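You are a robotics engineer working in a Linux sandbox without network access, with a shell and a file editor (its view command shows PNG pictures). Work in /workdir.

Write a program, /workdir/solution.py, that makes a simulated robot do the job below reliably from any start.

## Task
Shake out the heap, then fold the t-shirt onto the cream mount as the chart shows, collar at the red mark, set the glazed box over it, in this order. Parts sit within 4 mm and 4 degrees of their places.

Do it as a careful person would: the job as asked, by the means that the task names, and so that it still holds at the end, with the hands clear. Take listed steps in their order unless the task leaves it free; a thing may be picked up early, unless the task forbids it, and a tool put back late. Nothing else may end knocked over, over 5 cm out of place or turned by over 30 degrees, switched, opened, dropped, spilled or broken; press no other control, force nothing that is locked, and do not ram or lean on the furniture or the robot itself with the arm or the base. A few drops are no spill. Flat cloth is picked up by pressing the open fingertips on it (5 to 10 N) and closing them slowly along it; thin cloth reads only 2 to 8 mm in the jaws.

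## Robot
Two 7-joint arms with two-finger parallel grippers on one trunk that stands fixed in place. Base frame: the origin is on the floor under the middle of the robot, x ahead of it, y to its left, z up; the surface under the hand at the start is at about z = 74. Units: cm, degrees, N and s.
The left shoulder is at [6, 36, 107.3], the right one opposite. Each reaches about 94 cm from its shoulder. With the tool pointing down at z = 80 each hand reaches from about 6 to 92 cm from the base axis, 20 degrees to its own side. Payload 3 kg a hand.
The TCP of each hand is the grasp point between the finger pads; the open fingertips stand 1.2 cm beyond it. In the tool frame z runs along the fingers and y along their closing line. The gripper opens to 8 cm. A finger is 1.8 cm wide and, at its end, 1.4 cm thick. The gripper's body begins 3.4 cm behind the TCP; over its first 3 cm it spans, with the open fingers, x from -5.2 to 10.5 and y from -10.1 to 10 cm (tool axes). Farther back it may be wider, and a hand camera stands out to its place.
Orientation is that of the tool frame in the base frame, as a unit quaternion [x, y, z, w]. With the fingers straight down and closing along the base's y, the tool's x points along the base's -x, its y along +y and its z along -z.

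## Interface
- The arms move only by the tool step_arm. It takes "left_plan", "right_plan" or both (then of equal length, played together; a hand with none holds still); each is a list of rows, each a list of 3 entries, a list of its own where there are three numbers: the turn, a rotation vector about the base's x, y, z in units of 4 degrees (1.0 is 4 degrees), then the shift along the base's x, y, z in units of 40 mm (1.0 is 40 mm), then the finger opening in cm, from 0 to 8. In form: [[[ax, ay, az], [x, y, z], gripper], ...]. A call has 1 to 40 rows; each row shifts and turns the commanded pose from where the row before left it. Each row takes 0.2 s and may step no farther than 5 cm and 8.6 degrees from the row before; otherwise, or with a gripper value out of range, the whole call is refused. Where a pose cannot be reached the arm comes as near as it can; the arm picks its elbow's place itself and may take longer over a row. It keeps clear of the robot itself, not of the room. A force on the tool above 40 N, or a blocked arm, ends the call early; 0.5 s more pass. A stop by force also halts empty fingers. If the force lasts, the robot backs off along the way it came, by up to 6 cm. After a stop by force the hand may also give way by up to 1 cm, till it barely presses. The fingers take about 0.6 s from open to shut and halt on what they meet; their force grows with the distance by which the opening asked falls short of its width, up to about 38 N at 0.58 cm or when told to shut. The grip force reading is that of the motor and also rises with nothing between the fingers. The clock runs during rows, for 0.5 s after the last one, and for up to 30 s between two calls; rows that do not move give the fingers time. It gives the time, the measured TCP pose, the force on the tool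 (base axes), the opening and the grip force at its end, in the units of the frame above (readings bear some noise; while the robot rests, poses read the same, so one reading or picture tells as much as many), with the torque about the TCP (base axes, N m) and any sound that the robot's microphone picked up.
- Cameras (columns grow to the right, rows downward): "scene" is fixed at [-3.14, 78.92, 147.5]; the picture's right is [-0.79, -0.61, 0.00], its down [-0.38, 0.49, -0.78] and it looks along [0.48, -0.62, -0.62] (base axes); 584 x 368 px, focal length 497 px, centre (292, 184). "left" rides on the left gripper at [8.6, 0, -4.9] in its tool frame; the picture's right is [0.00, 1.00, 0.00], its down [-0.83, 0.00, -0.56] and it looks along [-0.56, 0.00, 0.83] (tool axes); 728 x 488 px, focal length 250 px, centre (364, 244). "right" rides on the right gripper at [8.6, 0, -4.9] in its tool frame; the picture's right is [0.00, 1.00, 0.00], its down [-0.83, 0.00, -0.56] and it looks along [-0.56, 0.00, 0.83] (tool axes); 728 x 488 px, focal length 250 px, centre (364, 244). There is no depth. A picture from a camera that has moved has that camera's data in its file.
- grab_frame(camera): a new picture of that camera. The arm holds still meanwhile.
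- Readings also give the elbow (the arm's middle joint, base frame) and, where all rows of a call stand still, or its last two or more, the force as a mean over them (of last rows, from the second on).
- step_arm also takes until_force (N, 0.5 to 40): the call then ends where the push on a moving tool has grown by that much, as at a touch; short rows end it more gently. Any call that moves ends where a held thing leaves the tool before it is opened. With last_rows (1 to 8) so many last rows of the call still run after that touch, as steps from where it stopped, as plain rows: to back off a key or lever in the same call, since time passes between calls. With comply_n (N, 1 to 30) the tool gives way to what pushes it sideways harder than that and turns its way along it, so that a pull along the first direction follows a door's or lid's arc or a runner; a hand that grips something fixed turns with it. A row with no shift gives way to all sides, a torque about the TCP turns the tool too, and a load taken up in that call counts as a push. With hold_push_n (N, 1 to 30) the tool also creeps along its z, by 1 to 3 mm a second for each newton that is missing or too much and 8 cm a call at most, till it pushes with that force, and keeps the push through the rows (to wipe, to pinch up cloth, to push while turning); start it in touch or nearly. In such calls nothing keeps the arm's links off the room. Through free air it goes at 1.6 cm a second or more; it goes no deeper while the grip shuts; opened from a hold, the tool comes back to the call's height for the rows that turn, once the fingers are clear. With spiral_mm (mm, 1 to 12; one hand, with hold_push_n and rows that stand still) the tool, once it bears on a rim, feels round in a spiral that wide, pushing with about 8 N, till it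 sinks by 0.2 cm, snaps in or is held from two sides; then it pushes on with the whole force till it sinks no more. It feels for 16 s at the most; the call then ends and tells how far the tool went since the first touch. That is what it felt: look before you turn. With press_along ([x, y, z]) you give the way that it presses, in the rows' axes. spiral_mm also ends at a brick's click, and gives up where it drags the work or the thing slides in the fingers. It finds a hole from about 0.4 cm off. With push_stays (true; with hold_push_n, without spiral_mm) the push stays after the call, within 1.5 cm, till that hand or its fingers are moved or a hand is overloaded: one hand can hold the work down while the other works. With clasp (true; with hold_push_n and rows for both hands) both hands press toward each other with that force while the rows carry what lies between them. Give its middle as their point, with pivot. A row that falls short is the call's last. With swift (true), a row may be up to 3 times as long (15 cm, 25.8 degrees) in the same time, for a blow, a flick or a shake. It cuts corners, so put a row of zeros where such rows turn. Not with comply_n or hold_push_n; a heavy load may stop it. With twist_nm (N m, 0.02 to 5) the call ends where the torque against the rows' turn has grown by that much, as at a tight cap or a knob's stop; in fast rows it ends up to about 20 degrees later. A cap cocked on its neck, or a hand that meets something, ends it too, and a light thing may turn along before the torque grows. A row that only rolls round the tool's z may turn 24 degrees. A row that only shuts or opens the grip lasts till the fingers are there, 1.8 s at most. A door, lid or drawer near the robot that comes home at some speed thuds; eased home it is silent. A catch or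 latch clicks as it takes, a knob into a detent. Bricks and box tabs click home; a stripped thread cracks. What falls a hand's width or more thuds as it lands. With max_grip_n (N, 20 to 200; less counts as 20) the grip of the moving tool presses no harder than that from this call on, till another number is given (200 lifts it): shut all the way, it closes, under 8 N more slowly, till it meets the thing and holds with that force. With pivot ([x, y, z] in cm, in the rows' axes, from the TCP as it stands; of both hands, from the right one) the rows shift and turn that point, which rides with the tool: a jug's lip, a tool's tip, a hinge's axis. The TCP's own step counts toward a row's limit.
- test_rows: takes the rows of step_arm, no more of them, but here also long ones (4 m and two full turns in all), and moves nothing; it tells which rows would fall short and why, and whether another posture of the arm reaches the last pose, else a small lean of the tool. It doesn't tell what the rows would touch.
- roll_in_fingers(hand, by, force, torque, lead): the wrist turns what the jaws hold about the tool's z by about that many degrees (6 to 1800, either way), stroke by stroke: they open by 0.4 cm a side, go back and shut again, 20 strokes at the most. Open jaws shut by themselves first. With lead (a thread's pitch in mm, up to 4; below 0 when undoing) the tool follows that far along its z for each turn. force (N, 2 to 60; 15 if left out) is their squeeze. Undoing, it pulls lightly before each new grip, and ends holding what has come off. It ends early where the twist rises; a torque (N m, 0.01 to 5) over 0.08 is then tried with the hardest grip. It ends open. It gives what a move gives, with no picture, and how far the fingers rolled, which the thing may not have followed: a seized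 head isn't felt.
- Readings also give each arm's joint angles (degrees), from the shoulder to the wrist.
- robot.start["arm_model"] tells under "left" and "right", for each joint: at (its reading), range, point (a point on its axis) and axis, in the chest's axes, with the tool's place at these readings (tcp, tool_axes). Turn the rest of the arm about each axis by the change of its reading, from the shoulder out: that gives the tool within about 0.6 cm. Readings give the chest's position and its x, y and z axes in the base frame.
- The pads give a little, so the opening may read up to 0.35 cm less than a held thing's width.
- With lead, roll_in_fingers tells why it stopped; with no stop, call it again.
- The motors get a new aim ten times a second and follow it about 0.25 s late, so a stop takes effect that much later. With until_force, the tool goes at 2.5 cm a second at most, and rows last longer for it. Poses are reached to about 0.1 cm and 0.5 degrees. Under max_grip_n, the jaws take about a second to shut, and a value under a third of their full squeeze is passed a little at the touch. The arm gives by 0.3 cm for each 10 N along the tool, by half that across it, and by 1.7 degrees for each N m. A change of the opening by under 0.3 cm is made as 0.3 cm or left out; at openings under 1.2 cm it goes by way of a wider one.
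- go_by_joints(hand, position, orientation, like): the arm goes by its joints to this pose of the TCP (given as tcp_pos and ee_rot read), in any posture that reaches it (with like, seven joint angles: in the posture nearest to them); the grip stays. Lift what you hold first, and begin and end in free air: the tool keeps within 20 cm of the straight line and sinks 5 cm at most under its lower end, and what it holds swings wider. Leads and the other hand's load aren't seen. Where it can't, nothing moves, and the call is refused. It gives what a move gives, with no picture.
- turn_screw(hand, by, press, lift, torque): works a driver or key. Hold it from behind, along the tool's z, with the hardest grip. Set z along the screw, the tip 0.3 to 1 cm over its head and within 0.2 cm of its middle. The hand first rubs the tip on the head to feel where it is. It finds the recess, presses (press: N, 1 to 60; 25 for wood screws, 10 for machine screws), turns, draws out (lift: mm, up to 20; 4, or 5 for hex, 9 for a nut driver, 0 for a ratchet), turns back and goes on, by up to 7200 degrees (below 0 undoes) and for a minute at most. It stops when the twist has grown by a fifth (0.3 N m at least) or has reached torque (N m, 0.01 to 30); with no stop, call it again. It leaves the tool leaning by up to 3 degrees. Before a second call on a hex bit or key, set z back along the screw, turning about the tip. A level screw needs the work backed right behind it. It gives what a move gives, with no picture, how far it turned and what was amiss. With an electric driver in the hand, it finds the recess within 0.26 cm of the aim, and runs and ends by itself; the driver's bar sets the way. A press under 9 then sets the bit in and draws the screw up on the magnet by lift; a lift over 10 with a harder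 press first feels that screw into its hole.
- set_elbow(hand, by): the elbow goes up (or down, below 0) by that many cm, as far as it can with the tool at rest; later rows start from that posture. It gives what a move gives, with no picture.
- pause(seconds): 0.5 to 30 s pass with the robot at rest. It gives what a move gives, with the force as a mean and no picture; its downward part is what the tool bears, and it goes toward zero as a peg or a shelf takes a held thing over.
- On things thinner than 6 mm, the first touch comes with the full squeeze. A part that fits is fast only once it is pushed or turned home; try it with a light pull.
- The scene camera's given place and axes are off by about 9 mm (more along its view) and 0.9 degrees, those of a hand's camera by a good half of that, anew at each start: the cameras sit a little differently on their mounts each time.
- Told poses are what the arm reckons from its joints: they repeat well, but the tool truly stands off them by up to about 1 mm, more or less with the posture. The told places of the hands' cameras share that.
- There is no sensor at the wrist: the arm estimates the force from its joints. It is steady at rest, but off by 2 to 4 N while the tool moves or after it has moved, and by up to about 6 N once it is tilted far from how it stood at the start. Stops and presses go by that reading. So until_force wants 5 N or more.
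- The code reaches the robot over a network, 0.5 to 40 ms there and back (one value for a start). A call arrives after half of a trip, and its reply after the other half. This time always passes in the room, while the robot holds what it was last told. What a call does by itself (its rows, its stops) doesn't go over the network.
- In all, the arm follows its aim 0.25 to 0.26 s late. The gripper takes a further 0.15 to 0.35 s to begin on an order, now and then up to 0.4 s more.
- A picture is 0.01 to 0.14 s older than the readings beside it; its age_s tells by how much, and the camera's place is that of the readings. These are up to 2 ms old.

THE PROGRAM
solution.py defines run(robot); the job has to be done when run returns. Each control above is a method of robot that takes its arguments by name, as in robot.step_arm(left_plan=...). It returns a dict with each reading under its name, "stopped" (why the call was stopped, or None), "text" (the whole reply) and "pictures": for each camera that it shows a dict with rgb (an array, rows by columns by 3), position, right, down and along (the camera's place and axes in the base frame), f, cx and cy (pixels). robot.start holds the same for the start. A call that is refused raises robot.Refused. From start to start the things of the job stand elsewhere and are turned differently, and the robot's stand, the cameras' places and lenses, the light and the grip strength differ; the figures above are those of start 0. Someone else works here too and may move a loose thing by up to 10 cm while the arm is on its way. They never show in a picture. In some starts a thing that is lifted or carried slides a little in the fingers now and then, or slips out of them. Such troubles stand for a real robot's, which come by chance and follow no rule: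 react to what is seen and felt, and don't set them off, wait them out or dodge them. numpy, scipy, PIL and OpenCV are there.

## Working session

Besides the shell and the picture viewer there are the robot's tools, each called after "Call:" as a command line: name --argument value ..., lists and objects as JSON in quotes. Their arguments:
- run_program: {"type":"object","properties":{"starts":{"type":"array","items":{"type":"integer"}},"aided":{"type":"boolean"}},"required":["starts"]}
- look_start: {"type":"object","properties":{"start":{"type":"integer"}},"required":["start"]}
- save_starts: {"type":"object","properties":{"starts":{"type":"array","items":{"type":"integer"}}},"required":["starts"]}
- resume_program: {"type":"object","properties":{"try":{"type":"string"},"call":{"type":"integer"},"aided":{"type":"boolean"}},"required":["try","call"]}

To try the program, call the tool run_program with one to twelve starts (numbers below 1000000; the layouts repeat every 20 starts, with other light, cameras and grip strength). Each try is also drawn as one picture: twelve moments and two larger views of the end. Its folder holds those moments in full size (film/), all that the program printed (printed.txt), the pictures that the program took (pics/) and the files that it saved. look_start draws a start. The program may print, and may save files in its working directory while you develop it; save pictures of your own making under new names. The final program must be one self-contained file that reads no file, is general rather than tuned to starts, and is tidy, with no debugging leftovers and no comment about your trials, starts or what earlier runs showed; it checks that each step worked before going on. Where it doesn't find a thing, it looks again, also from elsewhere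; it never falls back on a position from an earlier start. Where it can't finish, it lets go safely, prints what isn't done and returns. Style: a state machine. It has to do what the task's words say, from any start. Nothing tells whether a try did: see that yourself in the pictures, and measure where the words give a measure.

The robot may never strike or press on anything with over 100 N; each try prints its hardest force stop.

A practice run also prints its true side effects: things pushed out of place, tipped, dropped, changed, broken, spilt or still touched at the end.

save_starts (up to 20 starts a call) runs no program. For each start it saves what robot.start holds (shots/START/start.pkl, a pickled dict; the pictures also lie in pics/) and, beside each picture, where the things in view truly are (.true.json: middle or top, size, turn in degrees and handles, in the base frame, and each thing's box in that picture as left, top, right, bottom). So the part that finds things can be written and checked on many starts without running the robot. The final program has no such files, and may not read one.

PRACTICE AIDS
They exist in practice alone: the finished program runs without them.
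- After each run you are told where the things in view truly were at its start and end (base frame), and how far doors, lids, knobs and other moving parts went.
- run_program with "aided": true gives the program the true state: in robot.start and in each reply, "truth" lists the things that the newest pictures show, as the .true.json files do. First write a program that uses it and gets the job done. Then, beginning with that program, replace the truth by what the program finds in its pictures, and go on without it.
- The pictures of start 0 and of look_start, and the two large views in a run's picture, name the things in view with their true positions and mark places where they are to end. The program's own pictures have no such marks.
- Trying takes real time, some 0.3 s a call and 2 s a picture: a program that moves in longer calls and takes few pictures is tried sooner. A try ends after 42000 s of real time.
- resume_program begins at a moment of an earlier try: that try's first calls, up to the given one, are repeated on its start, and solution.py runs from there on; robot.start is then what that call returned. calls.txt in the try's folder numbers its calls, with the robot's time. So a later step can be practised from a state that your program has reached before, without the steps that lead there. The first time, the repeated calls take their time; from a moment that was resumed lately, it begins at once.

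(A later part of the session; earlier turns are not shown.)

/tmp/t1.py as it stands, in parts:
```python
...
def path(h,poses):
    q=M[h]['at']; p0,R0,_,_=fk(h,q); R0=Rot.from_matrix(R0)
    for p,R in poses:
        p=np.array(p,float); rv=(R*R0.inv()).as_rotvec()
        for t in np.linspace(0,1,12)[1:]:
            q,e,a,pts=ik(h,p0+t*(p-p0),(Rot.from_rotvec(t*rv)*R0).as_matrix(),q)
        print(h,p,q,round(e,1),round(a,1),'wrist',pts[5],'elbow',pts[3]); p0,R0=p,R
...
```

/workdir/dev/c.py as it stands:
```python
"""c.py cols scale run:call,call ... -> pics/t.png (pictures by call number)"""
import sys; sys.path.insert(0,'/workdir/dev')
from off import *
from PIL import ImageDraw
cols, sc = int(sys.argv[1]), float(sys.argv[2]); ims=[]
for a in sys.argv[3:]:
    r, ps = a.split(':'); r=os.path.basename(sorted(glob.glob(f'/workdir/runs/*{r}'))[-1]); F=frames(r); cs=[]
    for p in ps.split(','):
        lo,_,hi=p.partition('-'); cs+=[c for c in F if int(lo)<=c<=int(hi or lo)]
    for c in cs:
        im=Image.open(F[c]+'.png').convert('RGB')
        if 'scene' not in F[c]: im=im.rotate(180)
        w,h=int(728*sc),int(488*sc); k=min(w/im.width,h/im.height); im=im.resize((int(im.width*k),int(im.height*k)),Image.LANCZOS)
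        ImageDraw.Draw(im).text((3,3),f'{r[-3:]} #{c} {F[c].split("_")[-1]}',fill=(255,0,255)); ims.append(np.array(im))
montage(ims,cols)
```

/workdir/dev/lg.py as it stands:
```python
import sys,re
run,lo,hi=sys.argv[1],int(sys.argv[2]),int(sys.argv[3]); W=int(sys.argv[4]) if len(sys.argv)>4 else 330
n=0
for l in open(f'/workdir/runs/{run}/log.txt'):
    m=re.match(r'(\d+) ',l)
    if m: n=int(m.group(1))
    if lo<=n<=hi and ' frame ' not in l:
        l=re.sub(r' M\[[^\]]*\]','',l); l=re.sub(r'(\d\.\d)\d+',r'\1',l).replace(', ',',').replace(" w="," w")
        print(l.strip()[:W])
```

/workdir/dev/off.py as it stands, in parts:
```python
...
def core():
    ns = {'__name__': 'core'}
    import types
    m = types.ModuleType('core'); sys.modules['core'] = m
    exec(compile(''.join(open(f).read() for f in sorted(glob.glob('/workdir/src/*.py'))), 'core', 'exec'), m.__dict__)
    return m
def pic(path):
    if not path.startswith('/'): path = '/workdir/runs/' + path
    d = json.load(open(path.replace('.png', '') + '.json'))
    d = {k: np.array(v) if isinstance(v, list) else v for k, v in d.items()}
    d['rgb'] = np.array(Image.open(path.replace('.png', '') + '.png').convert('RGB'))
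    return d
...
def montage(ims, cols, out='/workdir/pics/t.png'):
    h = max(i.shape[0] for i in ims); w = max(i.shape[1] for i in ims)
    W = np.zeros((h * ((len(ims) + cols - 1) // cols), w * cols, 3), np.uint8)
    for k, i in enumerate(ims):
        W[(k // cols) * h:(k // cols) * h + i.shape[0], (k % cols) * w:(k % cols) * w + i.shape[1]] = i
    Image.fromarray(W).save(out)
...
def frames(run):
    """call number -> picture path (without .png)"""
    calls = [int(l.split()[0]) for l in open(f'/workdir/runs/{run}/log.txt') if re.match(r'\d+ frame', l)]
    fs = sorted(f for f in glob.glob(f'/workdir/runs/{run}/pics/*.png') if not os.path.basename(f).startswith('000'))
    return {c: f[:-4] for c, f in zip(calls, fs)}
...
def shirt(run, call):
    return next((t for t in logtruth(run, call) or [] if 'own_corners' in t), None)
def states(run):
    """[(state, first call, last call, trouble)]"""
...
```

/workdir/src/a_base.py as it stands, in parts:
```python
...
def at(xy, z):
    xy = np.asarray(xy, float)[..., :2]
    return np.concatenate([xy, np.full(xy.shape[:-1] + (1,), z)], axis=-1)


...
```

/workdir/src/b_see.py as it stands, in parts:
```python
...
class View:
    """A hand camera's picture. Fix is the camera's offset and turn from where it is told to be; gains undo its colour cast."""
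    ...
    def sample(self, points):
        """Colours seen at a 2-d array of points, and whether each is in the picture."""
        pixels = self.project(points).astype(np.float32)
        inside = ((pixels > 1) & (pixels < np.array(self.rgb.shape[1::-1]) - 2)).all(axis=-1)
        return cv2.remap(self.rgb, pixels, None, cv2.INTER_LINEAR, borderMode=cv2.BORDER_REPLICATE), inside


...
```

```bash
cd /workdir; python3 dev/lg.py 018_start202 180 218 200 | cut -c1-150; grep -n -A16 "def centre_shirt" src_v15/f_shirt.py; grep -h "on mount" runs/015_*/printed.txt | head -30; python3 dev/lg.py 018_start374 222 231 260
```

```text
181 t=325.9 w6575 n=7 ['swift'] l [53.9,41.9,110.9] F[-0.4,1.7,0.7] g7.9/0 J[-125,24,124,126,-21,69,9] E11 | r [53.9,-42.1,111.0] F[-0.9,-0.2,0.2] g7.
182 t=330.3 w6590 n=0 ['hand','position','orientation','like'] l [53.9,41.9,110.9] F[0.0,-0.5,0.3] g7.9/0 J[-7,-13,0,127,0,66,-7] E0
183 t=334.6 w6600 n=0 ['hand','position','orientation','like'] r [53.9,-42.0,111.0] F[-0.8,-0.3,0.6] g7.9/0 J[-8,-12,0,126,0,66,-7] E-0
184 test every row is in reach
185 t=336.7 w6605 n=8 ['swift'] l [51.2,7.5,82.7] F[0.6,1.8,1.2] g4.6/0 J[15,22,16,132,-4,24,32] E3 | r [50.0,-43.9,104.0] F[-0.8,0.0,1.2] g4.5/0 J[-9
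187 t=337.9 w6618 n=3 [] l [51.2,7.5,76.7] F[-1.0,1.2,1.0] g4.6/1 J[17,31,13,130,-7,18,34] E4
188 t=350.7 w6993 n=10 ['hold_push_n'] l [51.2,7.4,75.9] F[-2.3,0.7,7.2] g0.6/5 J[18,32,12,130,-7,16,34] E4
189 t=351.4 w7026 n=1 [] l [51.2,7.4,75.9] F[-2.4,0.7,7.1] g0.6/4 J[18,32,12,130,-7,16,34] E4
190 t=352.1 w7054 n=1 [] l [51.2,7.4,75.9] F[-2.3,0.6,7.1] g0.6/4 J[18,32,12,130,-7,16,34] E4
191 t=352.9 w7082 n=1 [] l [51.2,7.4,75.9] F[-2.3,0.7,7.2] g0.6/5 J[18,32,12,130,-7,16,34] E4
193 t=356.8 w7204 n=17 [] l [49.3,44.3,80.2] F[-0.9,0.6,2.0] g0.3/37 J[-17,16,5,148,-5,17,-8] E1
196 t=359.2 w7274 n=9 [] l [49.5,56.3,81.1] F[-0.6,1.2,1.8] g0.3/36 J[-29,18,3,141,-3,21,-24] E1
199 t=362.1 w7375 n=11 [] l [49.4,68.4,77.6] F[0.8,1.6,3.0] g0.3/36 J[-38,30,1,127,-2,23,-36] E0
201 t=364.2 w7454 n=6 [] l [49.4,68.4,88.4] F[-1.2,1.2,0.9] g4.9/0 J[-38,15,2,129,-1,36,-36] E0
STATE centre_shirt
202 t=365.4 w7457 n=3 ['swift'] l [55.0,63.4,97.2] F[-0.3,-0.1,1.3] g7.9/0 J[-28,20,2,104,-10,76,-22] E0
204 t=367.2 w7474 n=4 ['swift'] l [48.5,61.0,79.0] F[0.2,1.0,1.1] g7.9/0 J[-35,23,4,138,-4,20,-32] E1
205 t=370.4 w7556 n=13 ['hold_push_n'] l [48.9,63.5,78.1] F[0.3,0.2,1.9] g7.9/0 J[-36,26,3,134,-3,20,-31] E1
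206 t=371.3 w7574 n=2 [] l [48.8,63.5,82.0] F[-1.0,1.3,1.2] g7.9/0 J[-37,20,4,135,-2,25,-31] E1
STATE centre_shirt
207 t=373.0 w7584 n=5 ['swift'] l [55.0,63.4,97.2] F[0.2,1.6,0.6] g7.9/0 J[-29,20,3,104,-11,76,-21] E1
209 t=374.7 w7594 n=4 ['swift'] l [48.8,61.2,79.1] F[-0.4,1.1,2.7] g7.9/0 J[-34,23,3,137,-3,20,-33] E1
210 t=377.6 w7673 n=12 ['hold_push_n'] l [48.9,63.4,78.1] F[1.9,0.4,1.1] g7.9/0 J[-34,26,1,134,-2,20,-31] E0
211 t=378.6 w7697 n=2 [] l [48.8,63.4,82.0] F[0.8,0.0,1.6] g7.9/0 J[-34,20,2,136,-2,24,-31] E0
STATE centre_shirt
212 t=380.1 w7710 n=5 ['swift'] l [55.0,63.4,97.2] F[0.0,1.2,1.8] g7.9/0 J[-27,20,1,105,-10,76,-22] E0
214 t=381.8 w7721 n=4 ['swift'] l [48.7,61.2,79.1] F[-0.9,1.3,1.2] g7.9/0 J[-32,23,1,137,-2,20,-34] E0
215 t=384.7 w7788 n=12 ['hold_push_n'] l [48.8,63.4,78.0] F[-1.0,-1.3,1.2] g7.9/0 J[-33,26,0,134,0,20,-33] E0
216 t=385.6 w7808 n=2 [] l [48.8,63.4,82.0] F[0.3,1.7,0.4] g7.9/0 J[-33,20,0,135,0,25,-33] E0
STATE centre_shirt
217 t=387.2 w7817 n=5 ['swift'] l [55.0,63.4,97.2] F[0.1,0.7,0.7] g7.9/0 J[-26,20,-1,105,-10,76,-22] E0
STATE fetch_box
328:    def centre_shirt(self):
329-        """Checks the folded shirt on the mount, and slides it under the fingertips till it lies square in the middle."""
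330-        arms = self.arms
331-        self.mount, view = self.find("left", find_mount, self.mount.centre, 31, "mount")
332-        mount = replace(self.mount, yaw=wrap(self.mount.yaw, 180))
333-        shape = Shape(view, MOUNT_TOP + 0.7, mount.centre[0] + 15)
334-        packet, excess = fit_packet(shape, mount.yaw, MOUNT_TOP)
335-        self.note("on mount", shape, packet, excess, mount.local(packet.centre))
336-        if norm(packet.centre - mount.centre) < 0.3 and abs(packet.yaw - mount.yaw) < 2.5 or self.nudges >= 2:
337-            return self.fetch_box
338-        self.nudges += 1
339-        self.travel({"left": pose(packet.centre, MOUNT_TOP + 3.6, packet.yaw)}, gap=8).play()
340-        arms.still(["left"], rows=5).line({"left": pose(mount.centre, arms.pose["left"][2], mount.yaw)}, step=0.3, turn=1.5)
341-        arms.still(["left"]).send(hold_push_n=5)
342-        arms.shift(["left"], step=2, z=4).play()
343-        return self.centre_shirt
t=408.4 w=5701   on mount #236 A274 star2 (47.1 58.1 y-8.7 s18.6x14.9) 2.6 [3.0, -0.4]
t=416.5 w=5904   on mount #241 A274 star3 (44.2 58.7 y1.6 s17.4x15.8) 3.4 [0.1, 0.3]
223 t=447.4 w8228 n=3 [] l [27.6,2.3,76.0] F[0.7,-0.2,-0.3] g3.9/0 J[-19,47,57,147,-95,31,30] E23 | r [27.3,-10.0,76.2] F[-2.2,0.1,1.4] g3.9/0 J[21,23,37,163,48,-14,-84] E4
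224 t=452.6 w8314 n=10 ['hold_push_n'] l [27.6,2.1,75.5] F[-0.9,-1.5,6.8] g0.2/41 J[-18,48,56,146,-96,31,31] E24 | r [27.3,-10.0,75.6] F[-0.4,-0.5,6.9] g0.1/42 J[20,25,37,163,48,-16,-84] E5
227 t=456.1 w8386 n=15 [] l [53.6,2.2,77.0] F[-0.6,0.8,-0.5] g0.2/41 J[-18,52,49,120,-99,32,12] E20 | r [54.2,-9.8,77.2] F[-0.5,1.7,2.2] g0.1/42 J[33,33,-2,137,12,-11,-72] E-1
230 t=458.9 w8427 n=8 [] l [55.6,11.2,87.9] F[-1.5,0.1,-0.8] g2.5/0 J[-41,36,63,132,-79,27,-9] E17 | r [56.2,-18.8,88.2] F[-2.7,-1.3,2.4] g2.5/0 J[15,12,5,145,9,1,-81] E0
STATE carry_shirt
231 t=461.4 w8441 n=9 ['swift'] l [55.1,63.6,97.2] F[0.9,-1.1,1.3] g7.9/0 J[-74,33,57,102,-33,84,-6] E11 | r [49.9,-44.0,103.9] F[-2.7,0.3,1.4] g7.9/0 J[17,-17,-27,140,-9,56,-4] E4
```

```bash
cd /workdir; python3 dev/lg.py 018_start396 28 122 400 | sed -E 's/ J\[[^]]*\]//g; s/ F\[[^]]*\]//g' | cut -c1-170
```

```text
28 t=39.6 w124 n=3 ['swift'] r [52.6,-4.0,109.6] g8.0/0 E-0
STATE sort_out
30 t=41.6 w131 n=7 ['swift'] l [44.1,35.4,104.3] g8.0/0 E1 | r [44.9,-43.0,103.8] g8.0/0 E6
STATE shake_out
32 test every row is in reach
33 t=43.6 w187 n=7 ['swift'] l [39.6,41.6,76.1] g4.4/0 E-2 | r [45.0,-42.9,104.0] g4.5/0 E6
34 t=51.1 w791 n=8 ['hold_push_n'] l [39.6,41.6,76.0] g0.1/5 E-2
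35 t=51.8 w851 n=1 [] l [39.6,41.6,76.0] g0.1/5 E-2
36 t=52.5 w908 n=1 [] l [39.6,41.6,76.0] g0.1/5 E-2
37 t=53.2 w969 n=1 [] l [39.6,41.6,76.0] g0.1/5 E-2
38 t=56.9 w1159 n=16 ['swift'] l [39.8,23.0,118.8] g0.1/5 E1
39 t=59.8 w1316 n=12 ['swift'] l [40.0,-16.9,76.5] g0.1/4 E3
40 t=62.0 w1381 n=6 [] l [39.9,-16.9,87.5] g2.5/0 E3
STATE sort_out
41 t=64.7 w1390 n=11 ['swift'] l [44.9,45.0,103.9] g8.0/0 E4 | r [44.1,1.0,104.1] g8.0/0 E0
STATE spread
43 t=66.3 w1396 n=5 ['swift'] l [49.9,16.9,88.0] g8.0/0 E0 | r [49.9,-15.1,88.1] g8.0/0 E-0
44 t=69.2 w1404 n=0 ['hand','position','orientation','like'] l [49.9,16.8,88.1] g8.0/0 E16
45 t=72.1 w1414 n=0 ['hand','position','orientation','like'] r [49.9,-15.1,88.1] g8.0/0 E16
46 test every row is in reach
47 t=74.0 w1455 n=7 [] l [36.1,21.6,75.9] g4.5/0 E15 | r [40.7,-14.6,76.0] g4.5/0 E17
48 t=82.9 w2077 n=8 ['hold_push_n'] l [36.1,21.5,75.6] g0.3/5 E15 | r [40.7,-14.5,75.6] g0.3/6 E17
49 t=83.7 w2148 n=1 [] l [36.1,21.5,75.6] g0.3/6 E15 | r [40.7,-14.5,75.6] g0.3/7 E17
50 t=84.3 w2217 n=1 [] l [36.1,21.5,75.6] g0.3/6 E15 | r [40.7,-14.5,75.6] g0.3/7 E17
51 t=85.0 w2291 n=1 [] l [36.1,21.5,75.6] g0.3/6 E15 | r [40.7,-14.5,75.6] g0.3/7 E17
52 t=88.7 w2551 n=13 ['swift'] l [38.9,19.8,110.9] g0.3/6 E20 | r [38.9,-17.8,110.9] g0.3/7 E21
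53 t=91.8 w2730 n=13 ['swift'] l [51.4,19.6,76.3] g0.3/6 E15 | r [51.6,-17.7,76.4] g0.3/6 E17
54 t=94.1 w2799 n=7 [] l [51.4,28.7,87.3] g2.5/0 E12 | r [51.5,-26.8,87.3] g2.5/0 E15
STATE sort_out
55 t=96.1 w2805 n=6 ['swift'] l [45.0,44.9,104.0] g8.0/0 E20 | r [44.1,1.0,104.3] g8.0/0 E14
STATE lay_by_hem
57 t=98.1 w2812 n=7 ['swift'] l [54.1,42.0,111.0] g8.0/0 E15 | r [53.9,-41.9,111.0] g8.0/0 E22
58 t=102.2 w2822 n=0 ['hand','position','orientation','like'] l [54.1,42.0,111.0] g8.0/0 E-0
59 t=106.4 w2834 n=0 ['hand','position','orientation','like'] r [53.9,-41.9,111.0] g8.0/0 E0
60 t=108.3 w2839 n=6 ['swift'] l [50.0,16.9,87.9] g8.0/0 E1 | r [50.0,-15.1,87.8] g8.0/0 E2
61 t=110.7 w2846 n=0 ['hand','position','orientation','like'] l [50.0,16.9,87.9] g8.0/0 E16
62 t=113.0 w2852 n=0 ['hand','position','orientation','like'] r [50.0,-15.0,87.9] g8.0/0 E16
63 test every row is in reach
64 t=118.7 w2888 n=17 [] l [28.2,13.3,76.0] g3.7/0 E7 | r [27.6,-8.5,75.9] g3.7/0 E23
65 t=126.4 w3317 n=8 ['hold_push_n'] l [28.2,13.3,75.4] g0.2/10 E7 | r [27.6,-8.5,75.4] g0.3/9 E23
66 t=127.1 w3353 n=1 [] l [28.2,13.3,75.4] g0.2/10 E7 | r [27.6,-8.5,75.4] g0.3/9 E23
67 t=127.8 w3383 n=1 [] l [28.2,13.3,75.4] g0.2/10 E7 | r [27.6,-8.5,75.4] g0.3/9 E23
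68 t=128.5 w3419 n=1 [] l [28.2,13.3,75.4] g0.2/10 E7 | r [27.6,-8.5,75.4] g0.3/9 E23
69 t=132.3 w3604 n=13 ['swift'] l [35.9,12.3,112.8] g0.2/10 E-9 | r [35.9,-10.3,112.7] g0.2/8 E24
73 t=136.7 w3827 n=18 [] l [54.4,12.3,76.2] g0.2/10 E6 | r [54.3,-10.3,76.2] g0.2/8 E19
76 t=139.0 w3914 n=7 [] l [54.3,21.4,87.2] g2.5/0 E4 | r [54.4,-19.3,87.2] g2.5/0 E15
STATE sort_out
77 t=141.0 w3920 n=7 ['swift'] l [45.0,44.9,104.0] g8.0/0 E-3 | r [44.2,1.0,104.2] g8.0/0 E10
STATE fold_sides
79 t=142.0 w3924 n=2 [] l [45.0,44.9,104.0] g8.0/0 E-3 | r [44.0,1.0,104.2] g8.0/0 E10
81 t=145.1 w3933 n=7 ['swift'] l [53.9,42.1,110.9] g8.0/0 E-2 | r [54.0,-41.9,111.0] g8.0/0 E19
82 t=150.2 w3946 n=0 ['hand','position','orientation','like'] r [54.1,-41.9,111.0] g8.0/0 E-0
83 t=152.1 w3952 n=6 ['swift'] l [49.9,17.0,87.9] g8.0/0 E3 | r [49.9,-14.9,88.0] g8.0/0 E2
84 t=154.7 w3959 n=0 ['hand','position','orientation','like'] l [49.9,17.0,87.9] g8.0/0 E16
85 t=157.0 w3965 n=0 ['hand','position','orientation','like'] r [49.9,-15.0,88.0] g8.0/0 E16
86 test every row is in reach
87 t=159.8 w3975 n=10 [] l [53.7,-11.2,81.9] g3.5/0 E14 | r [32.4,-19.3,82.0] g3.5/0 E7
90 t=161.3 w3993 n=3 [] l [53.8,-11.3,76.0] g3.5/0 E14 | r [32.4,-19.3,75.9] g3.5/0 E8
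91 t=168.8 w4364 n=10 ['hold_push_n'] l [53.7,-11.3,75.5] g0.2/21 E14 | r [32.5,-19.3,75.4] g0.2/20 E8
94 t=172.1 w4522 n=12 [] l [53.6,-5.5,76.1] g0.2/21 E16 | r [31.9,1.3,76.2] g0.2/21 E11
97 t=175.2 w4628 n=9 [] l [53.4,6.3,87.1] g2.6/0 E17 | r [31.8,-4.5,87.2] g2.5/0 E-2
STATE fold_sides
98 t=177.5 w4636 n=8 ['swift'] l [44.9,45.0,103.9] g7.9/0 E24 | r [44.1,0.9,104.2] g8.0/0 E7
100 t=180.2 w4646 n=7 ['swift'] l [54.0,42.0,110.9] g7.9/0 E20 | r [54.0,-41.8,111.0] g8.0/0 E-5
101 t=185.3 w4667 n=0 ['hand','position','orientation','like'] l [53.9,42.0,110.9] g7.9/0 E0
102 t=187.8 w4676 n=0 ['hand','position','orientation','like'] r [54.0,-41.8,111.0] g8.0/0 E-0
103 t=189.7 w4683 n=6 ['swift'] l [49.9,16.9,87.9] g7.9/0 E1 | r [49.9,-14.9,88.0] g8.0/0 E2
104 t=192.1 w4694 n=0 ['hand','position','orientation','like'] l [49.9,16.9,87.9] g7.9/0 E16
105 t=194.4 w4703 n=0 ['hand','position','orientation','like'] r [50.0,-14.9,88.0] g8.0/0 E16
106 test every row is in reach
107 t=197.1 w4715 n=9 [] l [33.9,18.3,82.0] g3.5/0 E21 | r [53.9,11.9,81.9] g3.6/0 E14
110 t=198.3 w4753 n=3 [] l [34.0,18.4,75.9] g3.5/0 E23 | r [54.0,11.9,75.9] g3.6/0 E13
111 t=206.2 w5309 n=10 ['hold_push_n'] l [33.9,18.3,75.5] g0.6/2 E24 | r [54.0,11.9,75.5] g0.5/3 E13
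112 t=206.9 w5346 n=1 [] l [33.9,18.3,75.5] g0.6/2 E24 | r [54.0,11.9,75.5] g0.5/3 E13
113 t=207.7 w5386 n=1 [] l [33.9,18.3,75.5] g0.6/2 E24 | r [54.0,11.9,75.5] g0.5/3 E13
114 t=208.3 w5424 n=1 [] l [33.9,18.3,75.5] g0.6/2 E24 | r [54.0,11.9,75.5] g0.5/3 E13
117 t=210.9 w5582 n=10 [] l [34.1,0.3,76.5] g0.3/21 E23 | r [53.9,6.8,76.3] g0.2/21 E15
120 t=213.6 w5688 n=9 [] l [34.1,6.3,87.5] g2.5/0 E22 | r [53.9,-5.2,87.1] g2.6/0 E16
STATE fold_sides
121 t=215.7 w5693 n=8 ['swift'] l [44.9,44.9,104.0] g7.9/0 E29 | r [44.0,1.0,104.3] g7.9/0 E15
STATE fold_top
```

```bash
cd /workdir; grep -n -A22 "def pinch" src_v15/f_shirt.py; python3 - <<'E'
import glob,re
for run in sorted(glob.glob('/workdir/runs/01[58]_*')):
    L=[l for l in open(run+'/log.txt') if re.match(r'\d+ t=',l)]
    out=[]
    for i,l in enumerate(L):
        if 'hold_push_n' in l and 'g7.9' not in l and 'g8.0' not in l:
            t=lambda s: float(re.search(r't=([\d.]+)',s).group(1)); w=lambda s:int(re.search(r'w=(\d+)',s).group(1))
            g=lambda s:'/'.join(m[1] for m in re.findall(r'g([\d.]+)/(\d+)',s))
            nxt=next((m for m in L[i+1:i+6] if ' n=1 ' not in m),l)
            out.append('%s:%.1fs,%s>%s'%(re.search(r'n=(\d+)',l).group(1),t(l)-t(L[i-1]),g(l),g(nxt)))
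    print(run[-12:],' '.join(out[:9]))
E
```

```text
50:    def pinch(self, bites, shape=None):
51-        """Presses the fingers on the cloth and shuts them slowly; with a shape, first checks that it still lies so."""
52-        arms, hands = self.arms, list(bites)
53-        self.approach(bites)
54-        if shape:
55-            arms.still(hands).play()
56-            if not all(shape.matches(self.view(hand), bite.spot) for hand, bite in bites.items()):
57-                raise Trouble("the shirt is no longer where it was seen")
58-        arms.line({hand: bite.pose(lift=1.5) for hand, bite in bites.items()}, step=3.5)
59-        arms.line({hand: bite.pose() for hand, bite in bites.items()}).play()
60-        arms.still(hands, rows=3)
61-        for gap in np.linspace(arms.gap[hands[0]], 0, 7)[1:]:
62-            arms.still(hands, gap)
63-        try:
64-            arms.still(hands).send(hold_push_n=7)
65-        except Trouble:  # a stop by force halts the fingers
66-            arms.shift(hands, z=0.2).still(hands, gap=0).send()
67-        self.check_hold(hands)
68-
69-    def check_hold(self, hands):
70-        if any(self.arms.read(hand, "finger_gap") < 0.08 for hand in hands):
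71-            raise Trouble("the cloth is not between the fingers")
72-
015_start120 10:8.0s,9>4 10:4.8s,38/34>38/34 10:3.9s,31/32>31/31 10:3.4s,36/28>36/27 10:3.8s,38/37>38/38 10:8.1s,38/6>38/38 10:3.0s,38>38 10:4.0s,25/33>26/33 10:4.7s,31/30>31/30
015_start121 10:3.0s,27>26 10:6.7s,22>21 10:4.5s,22/30>21/30 10:3.7s,24/27>24/26 10:8.5s,3>27 10:8.4s,4/26>29/26 10:13.2s,3/4>31/30 10:9.1s,30/3>30/30 10:4.3s,24/20>24/20
015_start122 
015_start123 10:9.3s,10>3 10:8.7s,30/3>30/27 10:3.6s,29>29 10:8.8s,28/3>28/8 10:4.4s,0/2>22/21 10:8.0s,4/30>30/30 10:7.7s,31/31>31/31 10:4.1s,32/30>31/29 10:3.7s,31>31
015_start124 10:4.3s,13>20 10:8.3s,5/14>2/14 10:3.4s,17>16 10:8.7s,3/3>17/18 10:8.4s,3/5>20/20 10:8.1s,16/2>0/0 10:3.0s,16>16 10:8.0s,3/2>20/20 10:8.7s,18/2>19/15
015_start125 10:3.9s,32>32 10:8.1s,3>32 10:4.5s,32/32>32/32 10:5.7s,32>32 10:8.5s,32/4>32/32 10:3.5s,30>29 10:9.7s,32/30>32/29
015_start126 10:7.9s,40>40 10:4.3s,36/40>36/40 10:3.7s,36>35 10:4.0s,40/40>40/40 10:9.9s,40/40>40/39 10:8.7s,40/40>40/40 10:13.1s,14/6>12/5 10:9.3s,33/37>33/37 10:3.6s,40>40
015_start127 10:2.9s,32>33 10:7.9s,6>3 10:8.7s,35/4>35/35 10:3.6s,35>34 10:8.5s,4/31>35/31 10:8.7s,32/33>32/33 10:5.7s,35/34>36/35 10:5.3s,36/35>35/35 10:7.9s,4/5>35/35
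015_start128 10:4.9s,29>29 10:9.4s,18/29>18/29 10:3.5s,29>29 10:4.7s,29/29>29/29 10:4.3s,29/22>29/22 10:8.5s,12/30>12/29 10:9.3s,5>29 10:8.1s,3/4>29/28 10:4.5s,29/29>29/29
015_start133 10:3.9s,38>37 10:4.7s,40/36>40/36 10:9.7s,40/39>40/39 10:12.9s,6/40>40/40 10:8.3s,7/6>5/40 10:5.3s,40/40>40/40 10:9.6s,5/4>36/34 10:3.5s,37>36 10:3.3s,6/1>39/29
015_start136 10:3.3s,38>38 10:3.7s,36/28>36/28 10:3.5s,38>38 10:5.5s,35/38>34/38 10:8.2s,38/5>38/38 10:8.9s,38/38>38/38 10:9.1s,38/38>38/38
015_start139 10:8.2s,8>32 10:13.8s,4/33>33/33 10:3.7s,30>29 10:8.6s,27/4>27/31 10:13.0s,4/33>33/33 10:8.0s,4/4>33/34 10:5.1s,25/32>25/32 10:3.7s,30/33>30/33 10:3.4s,32>32
018_start160 10:9.3s,9>40 10:14.5s,40/5>40/40 10:4.3s,40>40 10:4.9s,40/39>40/39 10:4.8s,40/40>40/40 10:4.5s,40/40>41/40 10:4.3s,36/40>36/40 10:4.3s,36/31>0/0 10:8.3s,40/31>0/0
018_start181 8:7.7s,3>21 8:3.7s,21>21 8:9.0s,6/6>6/6 8:8.0s,8/7>21/21 8:8.9s,7/19>4/18
018_start202 10:4.1s,29>28 10:3.9s,33/36>32/36 10:8.0s,37/36>36/36 10:4.2s,35/32>34/32 10:4.5s,36/35>36/36 10:7.9s,19/28>0/0 10:8.3s,18/33>0/0 10:4.7s,35/36>35/36 10:12.8s,5>37
018_start223 8:3.1s,11>20 8:7.9s,20/7>20/8 8:8.7s,4>4 8:7.9s,8/20>8/20 8:8.8s,2/3>20/15 10:5.1s,20/20>20/20 10:7.8s,4/5>20/20 10:8.3s,12/3>0/0 10:7.9s,3/4>20/20
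018_start244 10:3.1s,20>31 10:7.7s,3/5>31/4 10:4.6s,25/31>25/31 10:8.5s,28/4>27/31 10:4.4s,31/24>30/23 10:9.9s,6>31
018_start265 8:7.9s,12>11 8:7.9s,10/14>11/14 8:8.3s,12/39>14/39 8:7.8s,29/14>29/13 10:8.6s,39/39>39/39 10:4.6s,40/39>38/39 10:9.0s,26/39>0/0 10:8.5s,14/39>0/0 10:9.7s,27/39>0/0
018_start287 10:3.5s,38>38 10:8.7s,6>4 10:3.9s,38/38>38/38 10:3.9s,38>38 10:4.8s,37/35>38/35 10:8.8s,4/38>38/38 10:8.8s,38/38>38/38 10:4.9s,38/38>38/38 10:10.3s,38/38>38/38
018_start308 8:7.3s,13>12 8:8.3s,39/37>39/36 8:7.3s,10>8 8:7.5s,13/39>13/39 8:8.3s,7/39>7/39 8:3.1s,37/25>37/24 10:7.5s,39/4>40/39
018_start330 10:8.3s,12>33 10:4.2s,32/30>34/30 10:7.9s,33/33>33/33 10:5.1s,33/33>33/33 10:6.7s,33/34>33/33 10:4.8s,33/33>33/33
018_start353 8:7.5s,17>17 8:7.5s,6/10>4/10 8:7.5s,16/18>16/18 10:3.9s,42/42>42/42 10:9.7s,10/42>10/42 10:4.5s,33/42>0/0 10:8.9s,32/42>0/0 10:7.7s,5/8>33/4
018_start374 10:8.5s,12>5 10:8.0s,6/37>46/37 10:3.6s,32>32 10:3.4s,33/43>33/43 10:3.2s,34/41>34/41 10:13.9s,45/23>45/23 10:8.7s,44/45>44/45 10:3.5s,45/45>45/45 10:2.9s,44/45>44/45
018_start396 8:7.5s,5>5 8:8.9s,5/6>6/7 8:7.7s,10/9>10/8 10:7.5s,21/20>21/21 10:7.9s,2/3>21/21 10:8.7s,16/2>0/0
```

```bash
cd /workdir; sed -n 33,39p runs/018_start396/calls.txt | cut -c1-700; ls runs/018_start396
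```

```text
33 43.6 s step_arm
34 51.1 s step_arm
35 51.8 s step_arm
36 52.5 s step_arm
37 53.2 s step_arm
38 56.9 s step_arm
39 59.8 s step_arm
calls.txt
film
film.png
log.txt
pics
printed.txt
solution.py
```

```bash
cd /workdir; python3 dev/lg.py 018_start287 191 211 420 | sed -E 's/ F\[[^]]*\]//g' | cut -c1-330; python3 dev/lg.py 018_start265 159 165 420 | sed -E 's/ F\[[^]]*\]//g' | cut -c1-330; python3 dev/lg.py 018_start223 184 192 420 | sed -E 's/ F\[[^]]*\]//g' | cut -c1-200;  python3 - <<'E'
import sys; sys.path.insert(0,'/workdir/dev')
from off import *
for r,cs in (('018_start223',(151,171,196)),('018_start374',(212,))):
    for c in cs:
        print(r,c,shirt(r,c))
E
```

```text
TROUBLE the cloth is not between the fingers l [24.3,-2.8,75.7,-93.7,-8.0,2.4] g0.0/30 | r [22.8,-14.5,75.6,86.3,-8.0,-2.6] g0.1/26
193 t=370.4 w7905 n=10 ['swift'] l [24.3,-2.7,82.8] g3.5/0 J[16,14,40,153,-35,10,-5] E7 | r [22.8,-14.4,81.8] g3.4/0 J[-29,2,98,172,83,-2,-100] E-2 ['right hand out of reach,approached as far as the arm can: row 4 (row 4: joint 4 at its end (1 is at the shoulder); short by 1.1 cm and 0.0 degrees)']
STATE fold_sides
194 t=372.2 w7911 n=11 ['swift'] l [24.3,-2.8,84.9] g3.5/0 J[6,10,52,155,-24,12,-13] E5 | r [22.9,-14.3,83.6] g3.4/0 J[-6,-36,84,174,90,35,-93] E-20 ['right hand out of reach,approached as far as the arm can: row 1 (row 1: joint 4 at its end (1 is at the shoulder); short by 0.7 cm and 0.0 degrees)']
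196 t=373.4 w7916 n=9 ['swift'] l [24.3,-2.8,86.9] g7.9/0 J[-7,5,69,156,-8,14,-25] E3 | r [23.0,-14.3,83.9] g7.9/0 J[-6,-41,85,174,91,39,-93] E-21 ['right hand out of reach,approached as far as the arm can: row 1 (row 1: joint 4 at its end (1 is at the shoulder); short by 3.1 cm and 0.0 degrees)']
198 t=374.2 w7921 n=10 ['swift'] l [24.2,-2.8,86.9] g7.9/0 J[-7,5,69,156,-8,14,-25] E3 | r [23.0,-14.2,84.1] g7.9/0 J[-6,-42,85,174,90,40,-93] E-22 ['right hand out of reach,approached as far as the arm can: row 1 (row 1: joint 4 at its end (1 is at the shoulder); short by 2.9 cm and 0.0 degrees)']
200 t=374.9 w7926 n=12 ['swift'] l [24.2,-2.8,86.9] g7.9/0 J[-7,5,69,156,-8,14,-25] E3 | r [23.1,-14.1,84.3] g7.9/0 J[-6,-47,86,174,91,45,-92] E-23 ['right hand out of reach,approached as far as the arm can: row 1 (row 1: joint 4 at its end (1 is at the shoulder); short by 2.6 cm and 0.0 degrees)']
TROUBLE the shirt is not to be seen l [24.3,-2.8,87.0,-93.9,-8.1,1.8] g7.9/0 | r [23.1,-14.2,84.4,86.4,-8.1,-2.3] g7.9/0
202 t=376.5 w7935 n=7 ['swift'] l [24.3,-2.8,87.4] g3.5/0 J[-12,3,75,156,0,15,-30] E1 | r [23.2,-14.0,84.7] g3.5/0 J[-6,-48,85,174,90,47,-91] E-24 ['right hand out of reach,approached as far as the arm can: row 2 (row 2: joint 4 at its end (1 is at the shoulder); short by 1.5 cm and 0.0 degrees)']
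STATE fold_sides
203 t=377.2 w7937 n=10 ['swift'] l [24.2,-2.8,87.4] g3.5/0 J[-12,3,75,156,0,15,-30] E1 | r [23.2,-13.9,85.1] g3.5/0 J[-6,-52,85,174,90,51,-90] E-25 ['right hand out of reach,approached as far as the arm can: row 1 (row 1: joint 4 at its end (1 is at the shoulder); short by 1.9 cm and 0.0 degrees)']
205 t=378.6 w7946 n=9 ['swift'] l [24.2,-2.8,87.4] g7.9/0 J[-12,3,75,156,0,15,-30] E1 | r [23.3,-13.8,85.6] g7.9/0 J[-6,-58,85,174,90,56,-90] E-26 ['right hand out of reach,approached as far as the arm can: row 1 (row 1: joint 4 at its end (1 is at the shoulder); short by 1.4 cm and 0.0 degrees)']
207 t=379.4 w7952 n=10 ['swift'] l [24.2,-2.8,87.4] g7.9/0 J[-12,3,75,156,0,15,-30] E1 | r [23.4,-13.7,86.4] g7.9/0 J[-5,-65,85,174,90,64,-89] E-28 ['right hand out of reach,approached as far as the arm can: row 1 (row 1: joint 4 at its end (1 is at the shoulder); short by 0.6 cm and 0.0 degrees)']
209 t=380.8 w7958 n=11 ['swift'] l [26.3,3.3,89.2] g7.9/0 J[1,-17,64,161,37,26,-53] E-9 | r [23.9,-14.1,86.6] g7.9/0 J[-7,-68,85,174,90,67,-88] E-28 ['right hand out of reach,approached as far as the arm can: row 1 (row 1: joint 4 at its end (1 is at the shoulder); short by 3.5 cm and 7.0 degrees)']
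STATE fold_top
211 t=383.8 w7969 n=8 ['swift'] l [53.9,41.8,110.9] g7.9/0 J[-48,-16,38,127,11,67,-15] E-6 | r [53.9,-41.9,111.1] g7.9/0 J[-97,-58,67,123,51,89,-46] E-25
TROUBLE the cloth is not between the fingers l [24.8,1.5,75.6,-91.8,-8.2,2.5] g0.0/14 | r [26.2,-10.8,75.7,88.6,-8.0,-2.0] g0.3/39
161 t=335.4 w7261 n=9 ['swift'] l [24.8,13.8,87.7] g3.5/0 J[-1,-43,70,174,76,43,-93] E-19 | r [26.3,-16.3,87.8] g3.5/0 J[-14,-75,83,174,90,75,-98] E-29 ['right hand out of reach,approached as far as the arm can: row 8 (row 8: joint 4 at its end (1 is at the shoulder); short by 0.7 cm and 0.0 degrees)']
STATE fold_sides
162 t=337.4 w7270 n=7 ['swift'] l [32.8,25.6,94.2] g7.9/0 J[-37,-80,69,170,73,82,-84] E-30 | r [33.5,-9.8,94.3] g7.9/0 J[-35,-71,78,149,66,81,-57] E-30 ['left hand out of reach,approached as far as the arm can: row 4 (row 4: the arm would meet the other arm; short by 5.7 cm and 13.0 degrees)','right hand out of reach,approached 
TROUBLE stopped in row 4 (left hand): the arm was blocked (arm near the other arm); the commanded pose is now the measured one l [32.9,25.7,94.2,-55.8,-5.4,1.2] g7.9/0 | r [33.5,-9.8,94.3,53.1,3.8,-0.9] g7.9/0
163 t=339.5 w7279 n=4 ['swift'] l [32.8,25.5,94.1] g3.5/0 J[-37,-80,69,170,73,82,-84] E-30 | r [33.3,-20.0,94.1] g3.4/0 J[-35,-72,72,161,64,79,-70] E-30 ['stops so far: 1']
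STATE fold_sides
164 t=341.6 w7288 n=5 ['swift'] l [45.4,44.0,104.0] g7.9/0 J[-73,-43,56,145,38,67,-42] E-19 | r [44.6,0.0,104.3] g7.9/0 J[-73,-62,83,105,61,111,1] E-23 ['stops so far: 1']
STATE fold_top
184 t=354.7 w7819 n=1 [] l [24.5,8.0,75.6] g0.4/3 J[24,26,40,162,55,-18,-86] E5 | r [24.0,-4.1,75.6] g0.5/4 J[-20,46,57,152,-103,32,40] E24
185 t=355.5 w7834 n=1 [] l [24.5,8.0,75.6] g0.4/3 J[24,26,40,162,55,-18,-86] E5 | r [24.0,-4.1,75.6] g0.5/4 J[-20,46,58,152,-103,32,40] E24
186 t=356.2 w7850 n=1 [] l [24.5,8.0,75.6] g0.4/3 J[24,26,40,162,55,-18,-86] E5 | r [24.0,-4.1,75.6] g0.5/3 J[-20,46,58,152,-103,32,40] E24
189 t=359.9 w7936 n=15 [] l [50.5,7.1,77.1] g0.2/20 J[41,32,-4,140,14,-13,-70] E-2 | r [50.1,-5.0,77.1] g0.2/20 J[-24,49,52,128,-105,33,20] E21
192 t=362.5 w8007 n=8 [] l [52.5,16.0,88.0] g2.5/0 J[26,10,-1,149,11,0,-79] E-1 | r [52.0,-14.2,88.0] g2.5/0 J[-50,30,67,140,-82,23,-4] E16
STATE carry_shirt
018_start223 151 {'centre': [39.6, 1.1, 74.8], 'corners': [[25.2, 9.2, 74.8], [24.9, -5.9, 74.7], [57.6, -6.9, 74.7], [58.0, 7.8, 75.0]], 'top_z': 77.8, 'own_corners': [[56.3, 2.5, 75.5], [56.7, -2.8, 76.0], [30.5, 0.9, 76.0], [29.6, 1.6, 75.1]], 'lies_open': 0.56, 'neck': [23.7, 1.7, 74.2]}
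018_start223 171 {'centre': [38.5, 1.2, 74.8], 'corners': [[24.5, 9.3, 74.8], [24.7, -6.1, 75.0], [56.0, -7.0, 74.6], [56.5, 8.0, 75.0]], 'top_z': 77.8, 'own_corners': [[54.8, 2.6, 75.5], [55.2, -2.9, 76.0], [29.8, 1.0, 75.9], [28.8, 1.6, 75.0]], 'lies_open': 0.56, 'neck': [23.0, 1.8, 74.2]}
018_start223 196 {'centre': [47.6, 1.0, 75.4], 'corners': [[40.3, -6.5, 75.6], [56.3, -6.9, 74.2], [56.7, 8.3, 74.2], [40.5, 8.8, 75.7]], 'top_z': 77.9, 'own_corners': [[55.2, 3.2, 75.0], [55.4, -3.5, 75.4], [48.9, -0.5, 75.0], [47.0, 3.7, 74.5]], 'lies_open': 0.3, 'neck': [56.3, 1.2, 75.1]}
018_start374 212 {'centre': [41.7, -4.0, 74.7], 'corners': [[26.0, 1.6, 73.0], [27.7, -11.5, 74.5], [59.0, -11.3, 74.7], [59.3, 3.4, 74.4]], 'top_z': 77.7, 'own_corners': [[58.3, 0.1, 75.4], [57.9, -6.1, 75.4], [33.1, -0.4, 75.0], [34.4, -3.7, 76.1]], 'lies_open': 0.52, 'neck': [26.8, -3.2, 73.1]}
```

```bash
cd /workdir; for r in 265:137:143 396:130:139 160:154:160 353:125:131 223:160:168; do IFS=: read s a b <<< "$r"; python3 dev/lg.py 018_start$s $a $b 420 | grep -E "hold_push|TROUBLE" | sed -E 's/ J\[[^]]*\]//g' | cut -c1-200; done; python3 dev/c.py 4 0.55 018_start265:138-143 018_start396:131-139 018_start223:160-168
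```

```text
141 t=289.0 w6697 n=10 ['hold_push_n'] l [25.4,1.4,75.5] F[0.0,1.3,5.0] g0.0/26 E24 | r [26.6,-10.7,75.6] F[1.9,0.3,5.1] g0.3/39 E7
TROUBLE the cloth is not between the fingers l [25.4,1.5,75.6,-92.6,-8.1,2.1] F[0.0,1.3,5.0] g0.0/26 | r [26.7,-10.8,75.7,87.7,-8.2,-2.0] F[1.9,0.3,5.1] g0.3/39
134 t=246.1 w6200 n=10 ['hold_push_n'] l [25.4,6.7,75.7] F[0.5,0.0,7.2] g0.0/16 E24 | r [24.2,-4.8,75.7] F[1.7,-0.6,6.6] g0.5/2 E24
TROUBLE the cloth is not between the fingers l [25.4,6.7,75.7,-89.6,-7.9,2.5] F[0.4,0.1,7.1] g0.0/17 | r [24.2,-4.8,75.7,90.5,-8.3,-2.1] F[1.7,-0.4,6.6] g0.5/3
158 t=298.2 w6960 n=10 ['hold_push_n'] l [23.6,5.1,75.5] F[-1.2,1.7,7.3] g0.2/36 E24 | r [23.7,-7.1,75.6] F[0.5,0.1,7.0] g0.0/31 E5
TROUBLE the cloth is not between the fingers l [23.6,5.2,75.6,-89.5,-8.1,2.4] F[-1.2,1.7,7.3] g0.2/36 | r [23.7,-7.2,75.6,90.2,-8.1,-2.1] F[0.5,0.1,7.0] g0.0/31
129 t=237.9 w5998 n=10 ['hold_push_n'] l [33.9,2.3,75.7] F[-0.2,-1.2,8.8] g0.0/33 E20 | r [35.9,-9.5,75.6] F[1.4,-1.4,5.4] g0.2/42 E22
TROUBLE the cloth is not between the fingers l [33.9,2.3,75.7,-83.5,-8.1,2.3] F[-0.2,-1.2,8.8] g0.0/33 | r [35.9,-9.5,75.6,96.7,-8.2,-2.1] F[1.4,-1.4,5.4] g0.2/42
163 t=314.2 w7353 n=10 ['hold_push_n'] l [24.5,7.5,75.6] F[1.4,-1.5,7.2] g0.0/12 E5 | r [24.9,-4.7,75.6] F[1.2,-1.9,6.9] g0.6/3 E24
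TROUBLE the cloth is not between the fingers l [24.5,7.6,75.6,-92.3,-8.1,2.3] F[1.7,-1.4,7.3] g0.0/12 | r [24.9,-4.7,75.7,88.0,-8.1,-2.4] F[1.1,-1.9,6.9] g0.6/3
```

View /workdir/pics/t.png

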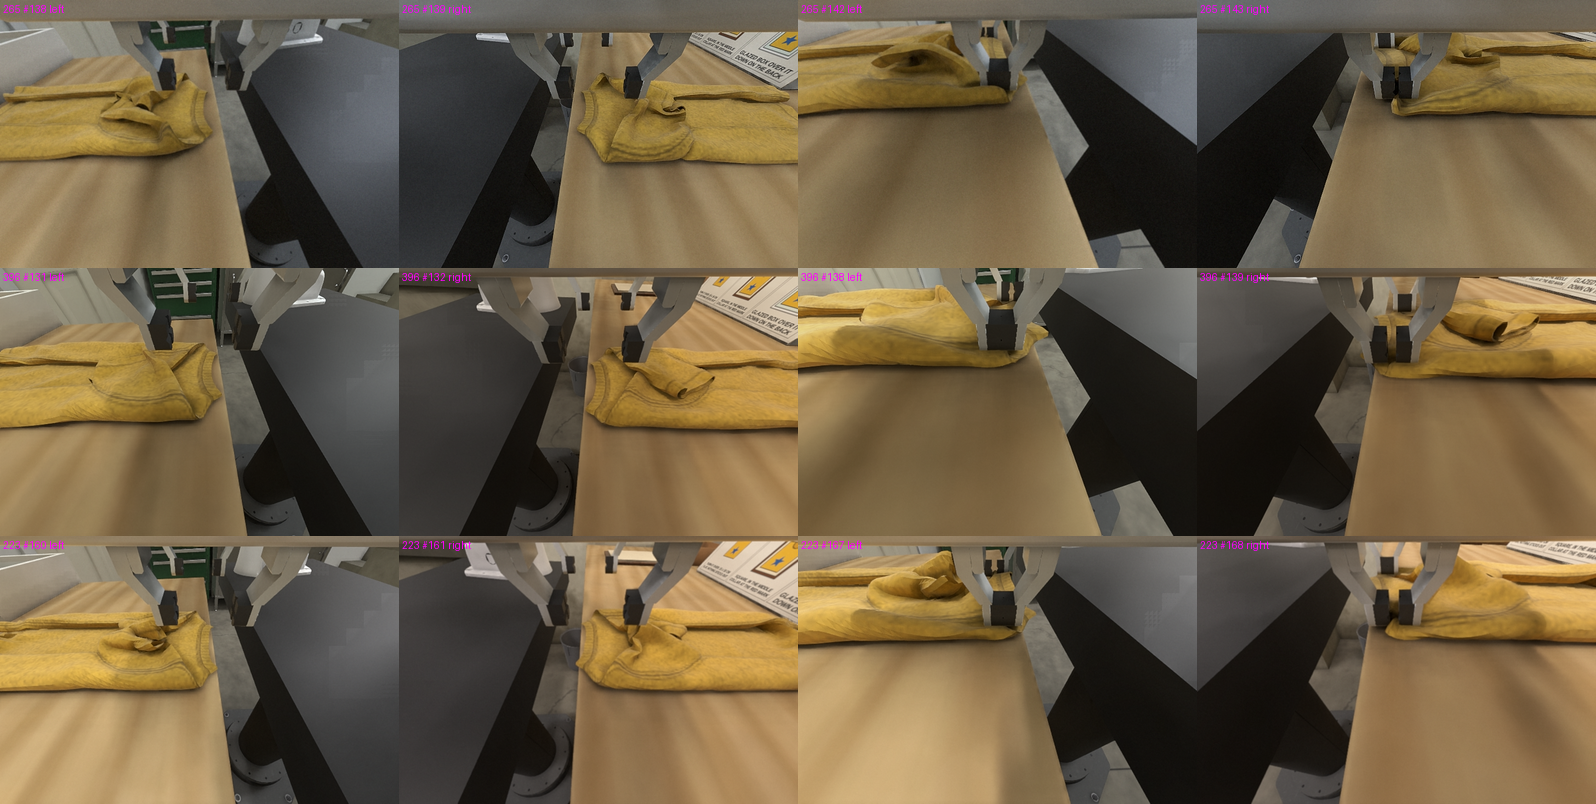

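```bash
cd /workdir; cat > dev/heap.py <<'E'
import sys; sys.path.insert(0,'/workdir/dev')
from off import *
C=core(); ims=[]
for r in sorted(glob.glob('/workdir/runs/018_*')):
    r=os.path.basename(r); S=states(r); F=frames(r)
    st=next(s for s in S if s[0]=='sort_out'); c=[c for c in F if st[1]<=c<=st[2]][-1]
    v=C.View(pic(F[c]),np.zeros(6)); t=shirt(r,c); cx,cy=t['centre'][:2]; px=10
    g=np.moveaxis(np.indices((26*px,26*px)),0,-1)/px; P=np.array([cx+13,cy+13])-g
    col,ins=v.sample(C.at(P,75.0)); im=np.ascontiguousarray(col.clip(0,255).astype(np.uint8))
    q=lambda p:(int((cy+13-p[1])*px),int((cx+13-p[0])*px))
    for p,k in zip(t['own_corners']+[t['neck']],[(255,0,0),(255,0,0),(0,0,255),(0,0,255),(0,255,0)]): cv2.circle(im,q(p),3,k,-1)
    l=next(l for l in open(f'/workdir/runs/{r}/log.txt') if 'hold_push' in l); p=eval(re.search(r'[lr] (\[[^\]]*\])',l).group(1))
    cv2.drawMarker(im,q(p),(255,255,255),0,12,2); cv2.putText(im,r[-3:],(2,12),0,0.45,(255,255,255)); ims.append(im)
montage(ims,6)
E
python3 dev/heap.py
```

```text
(no output)
```

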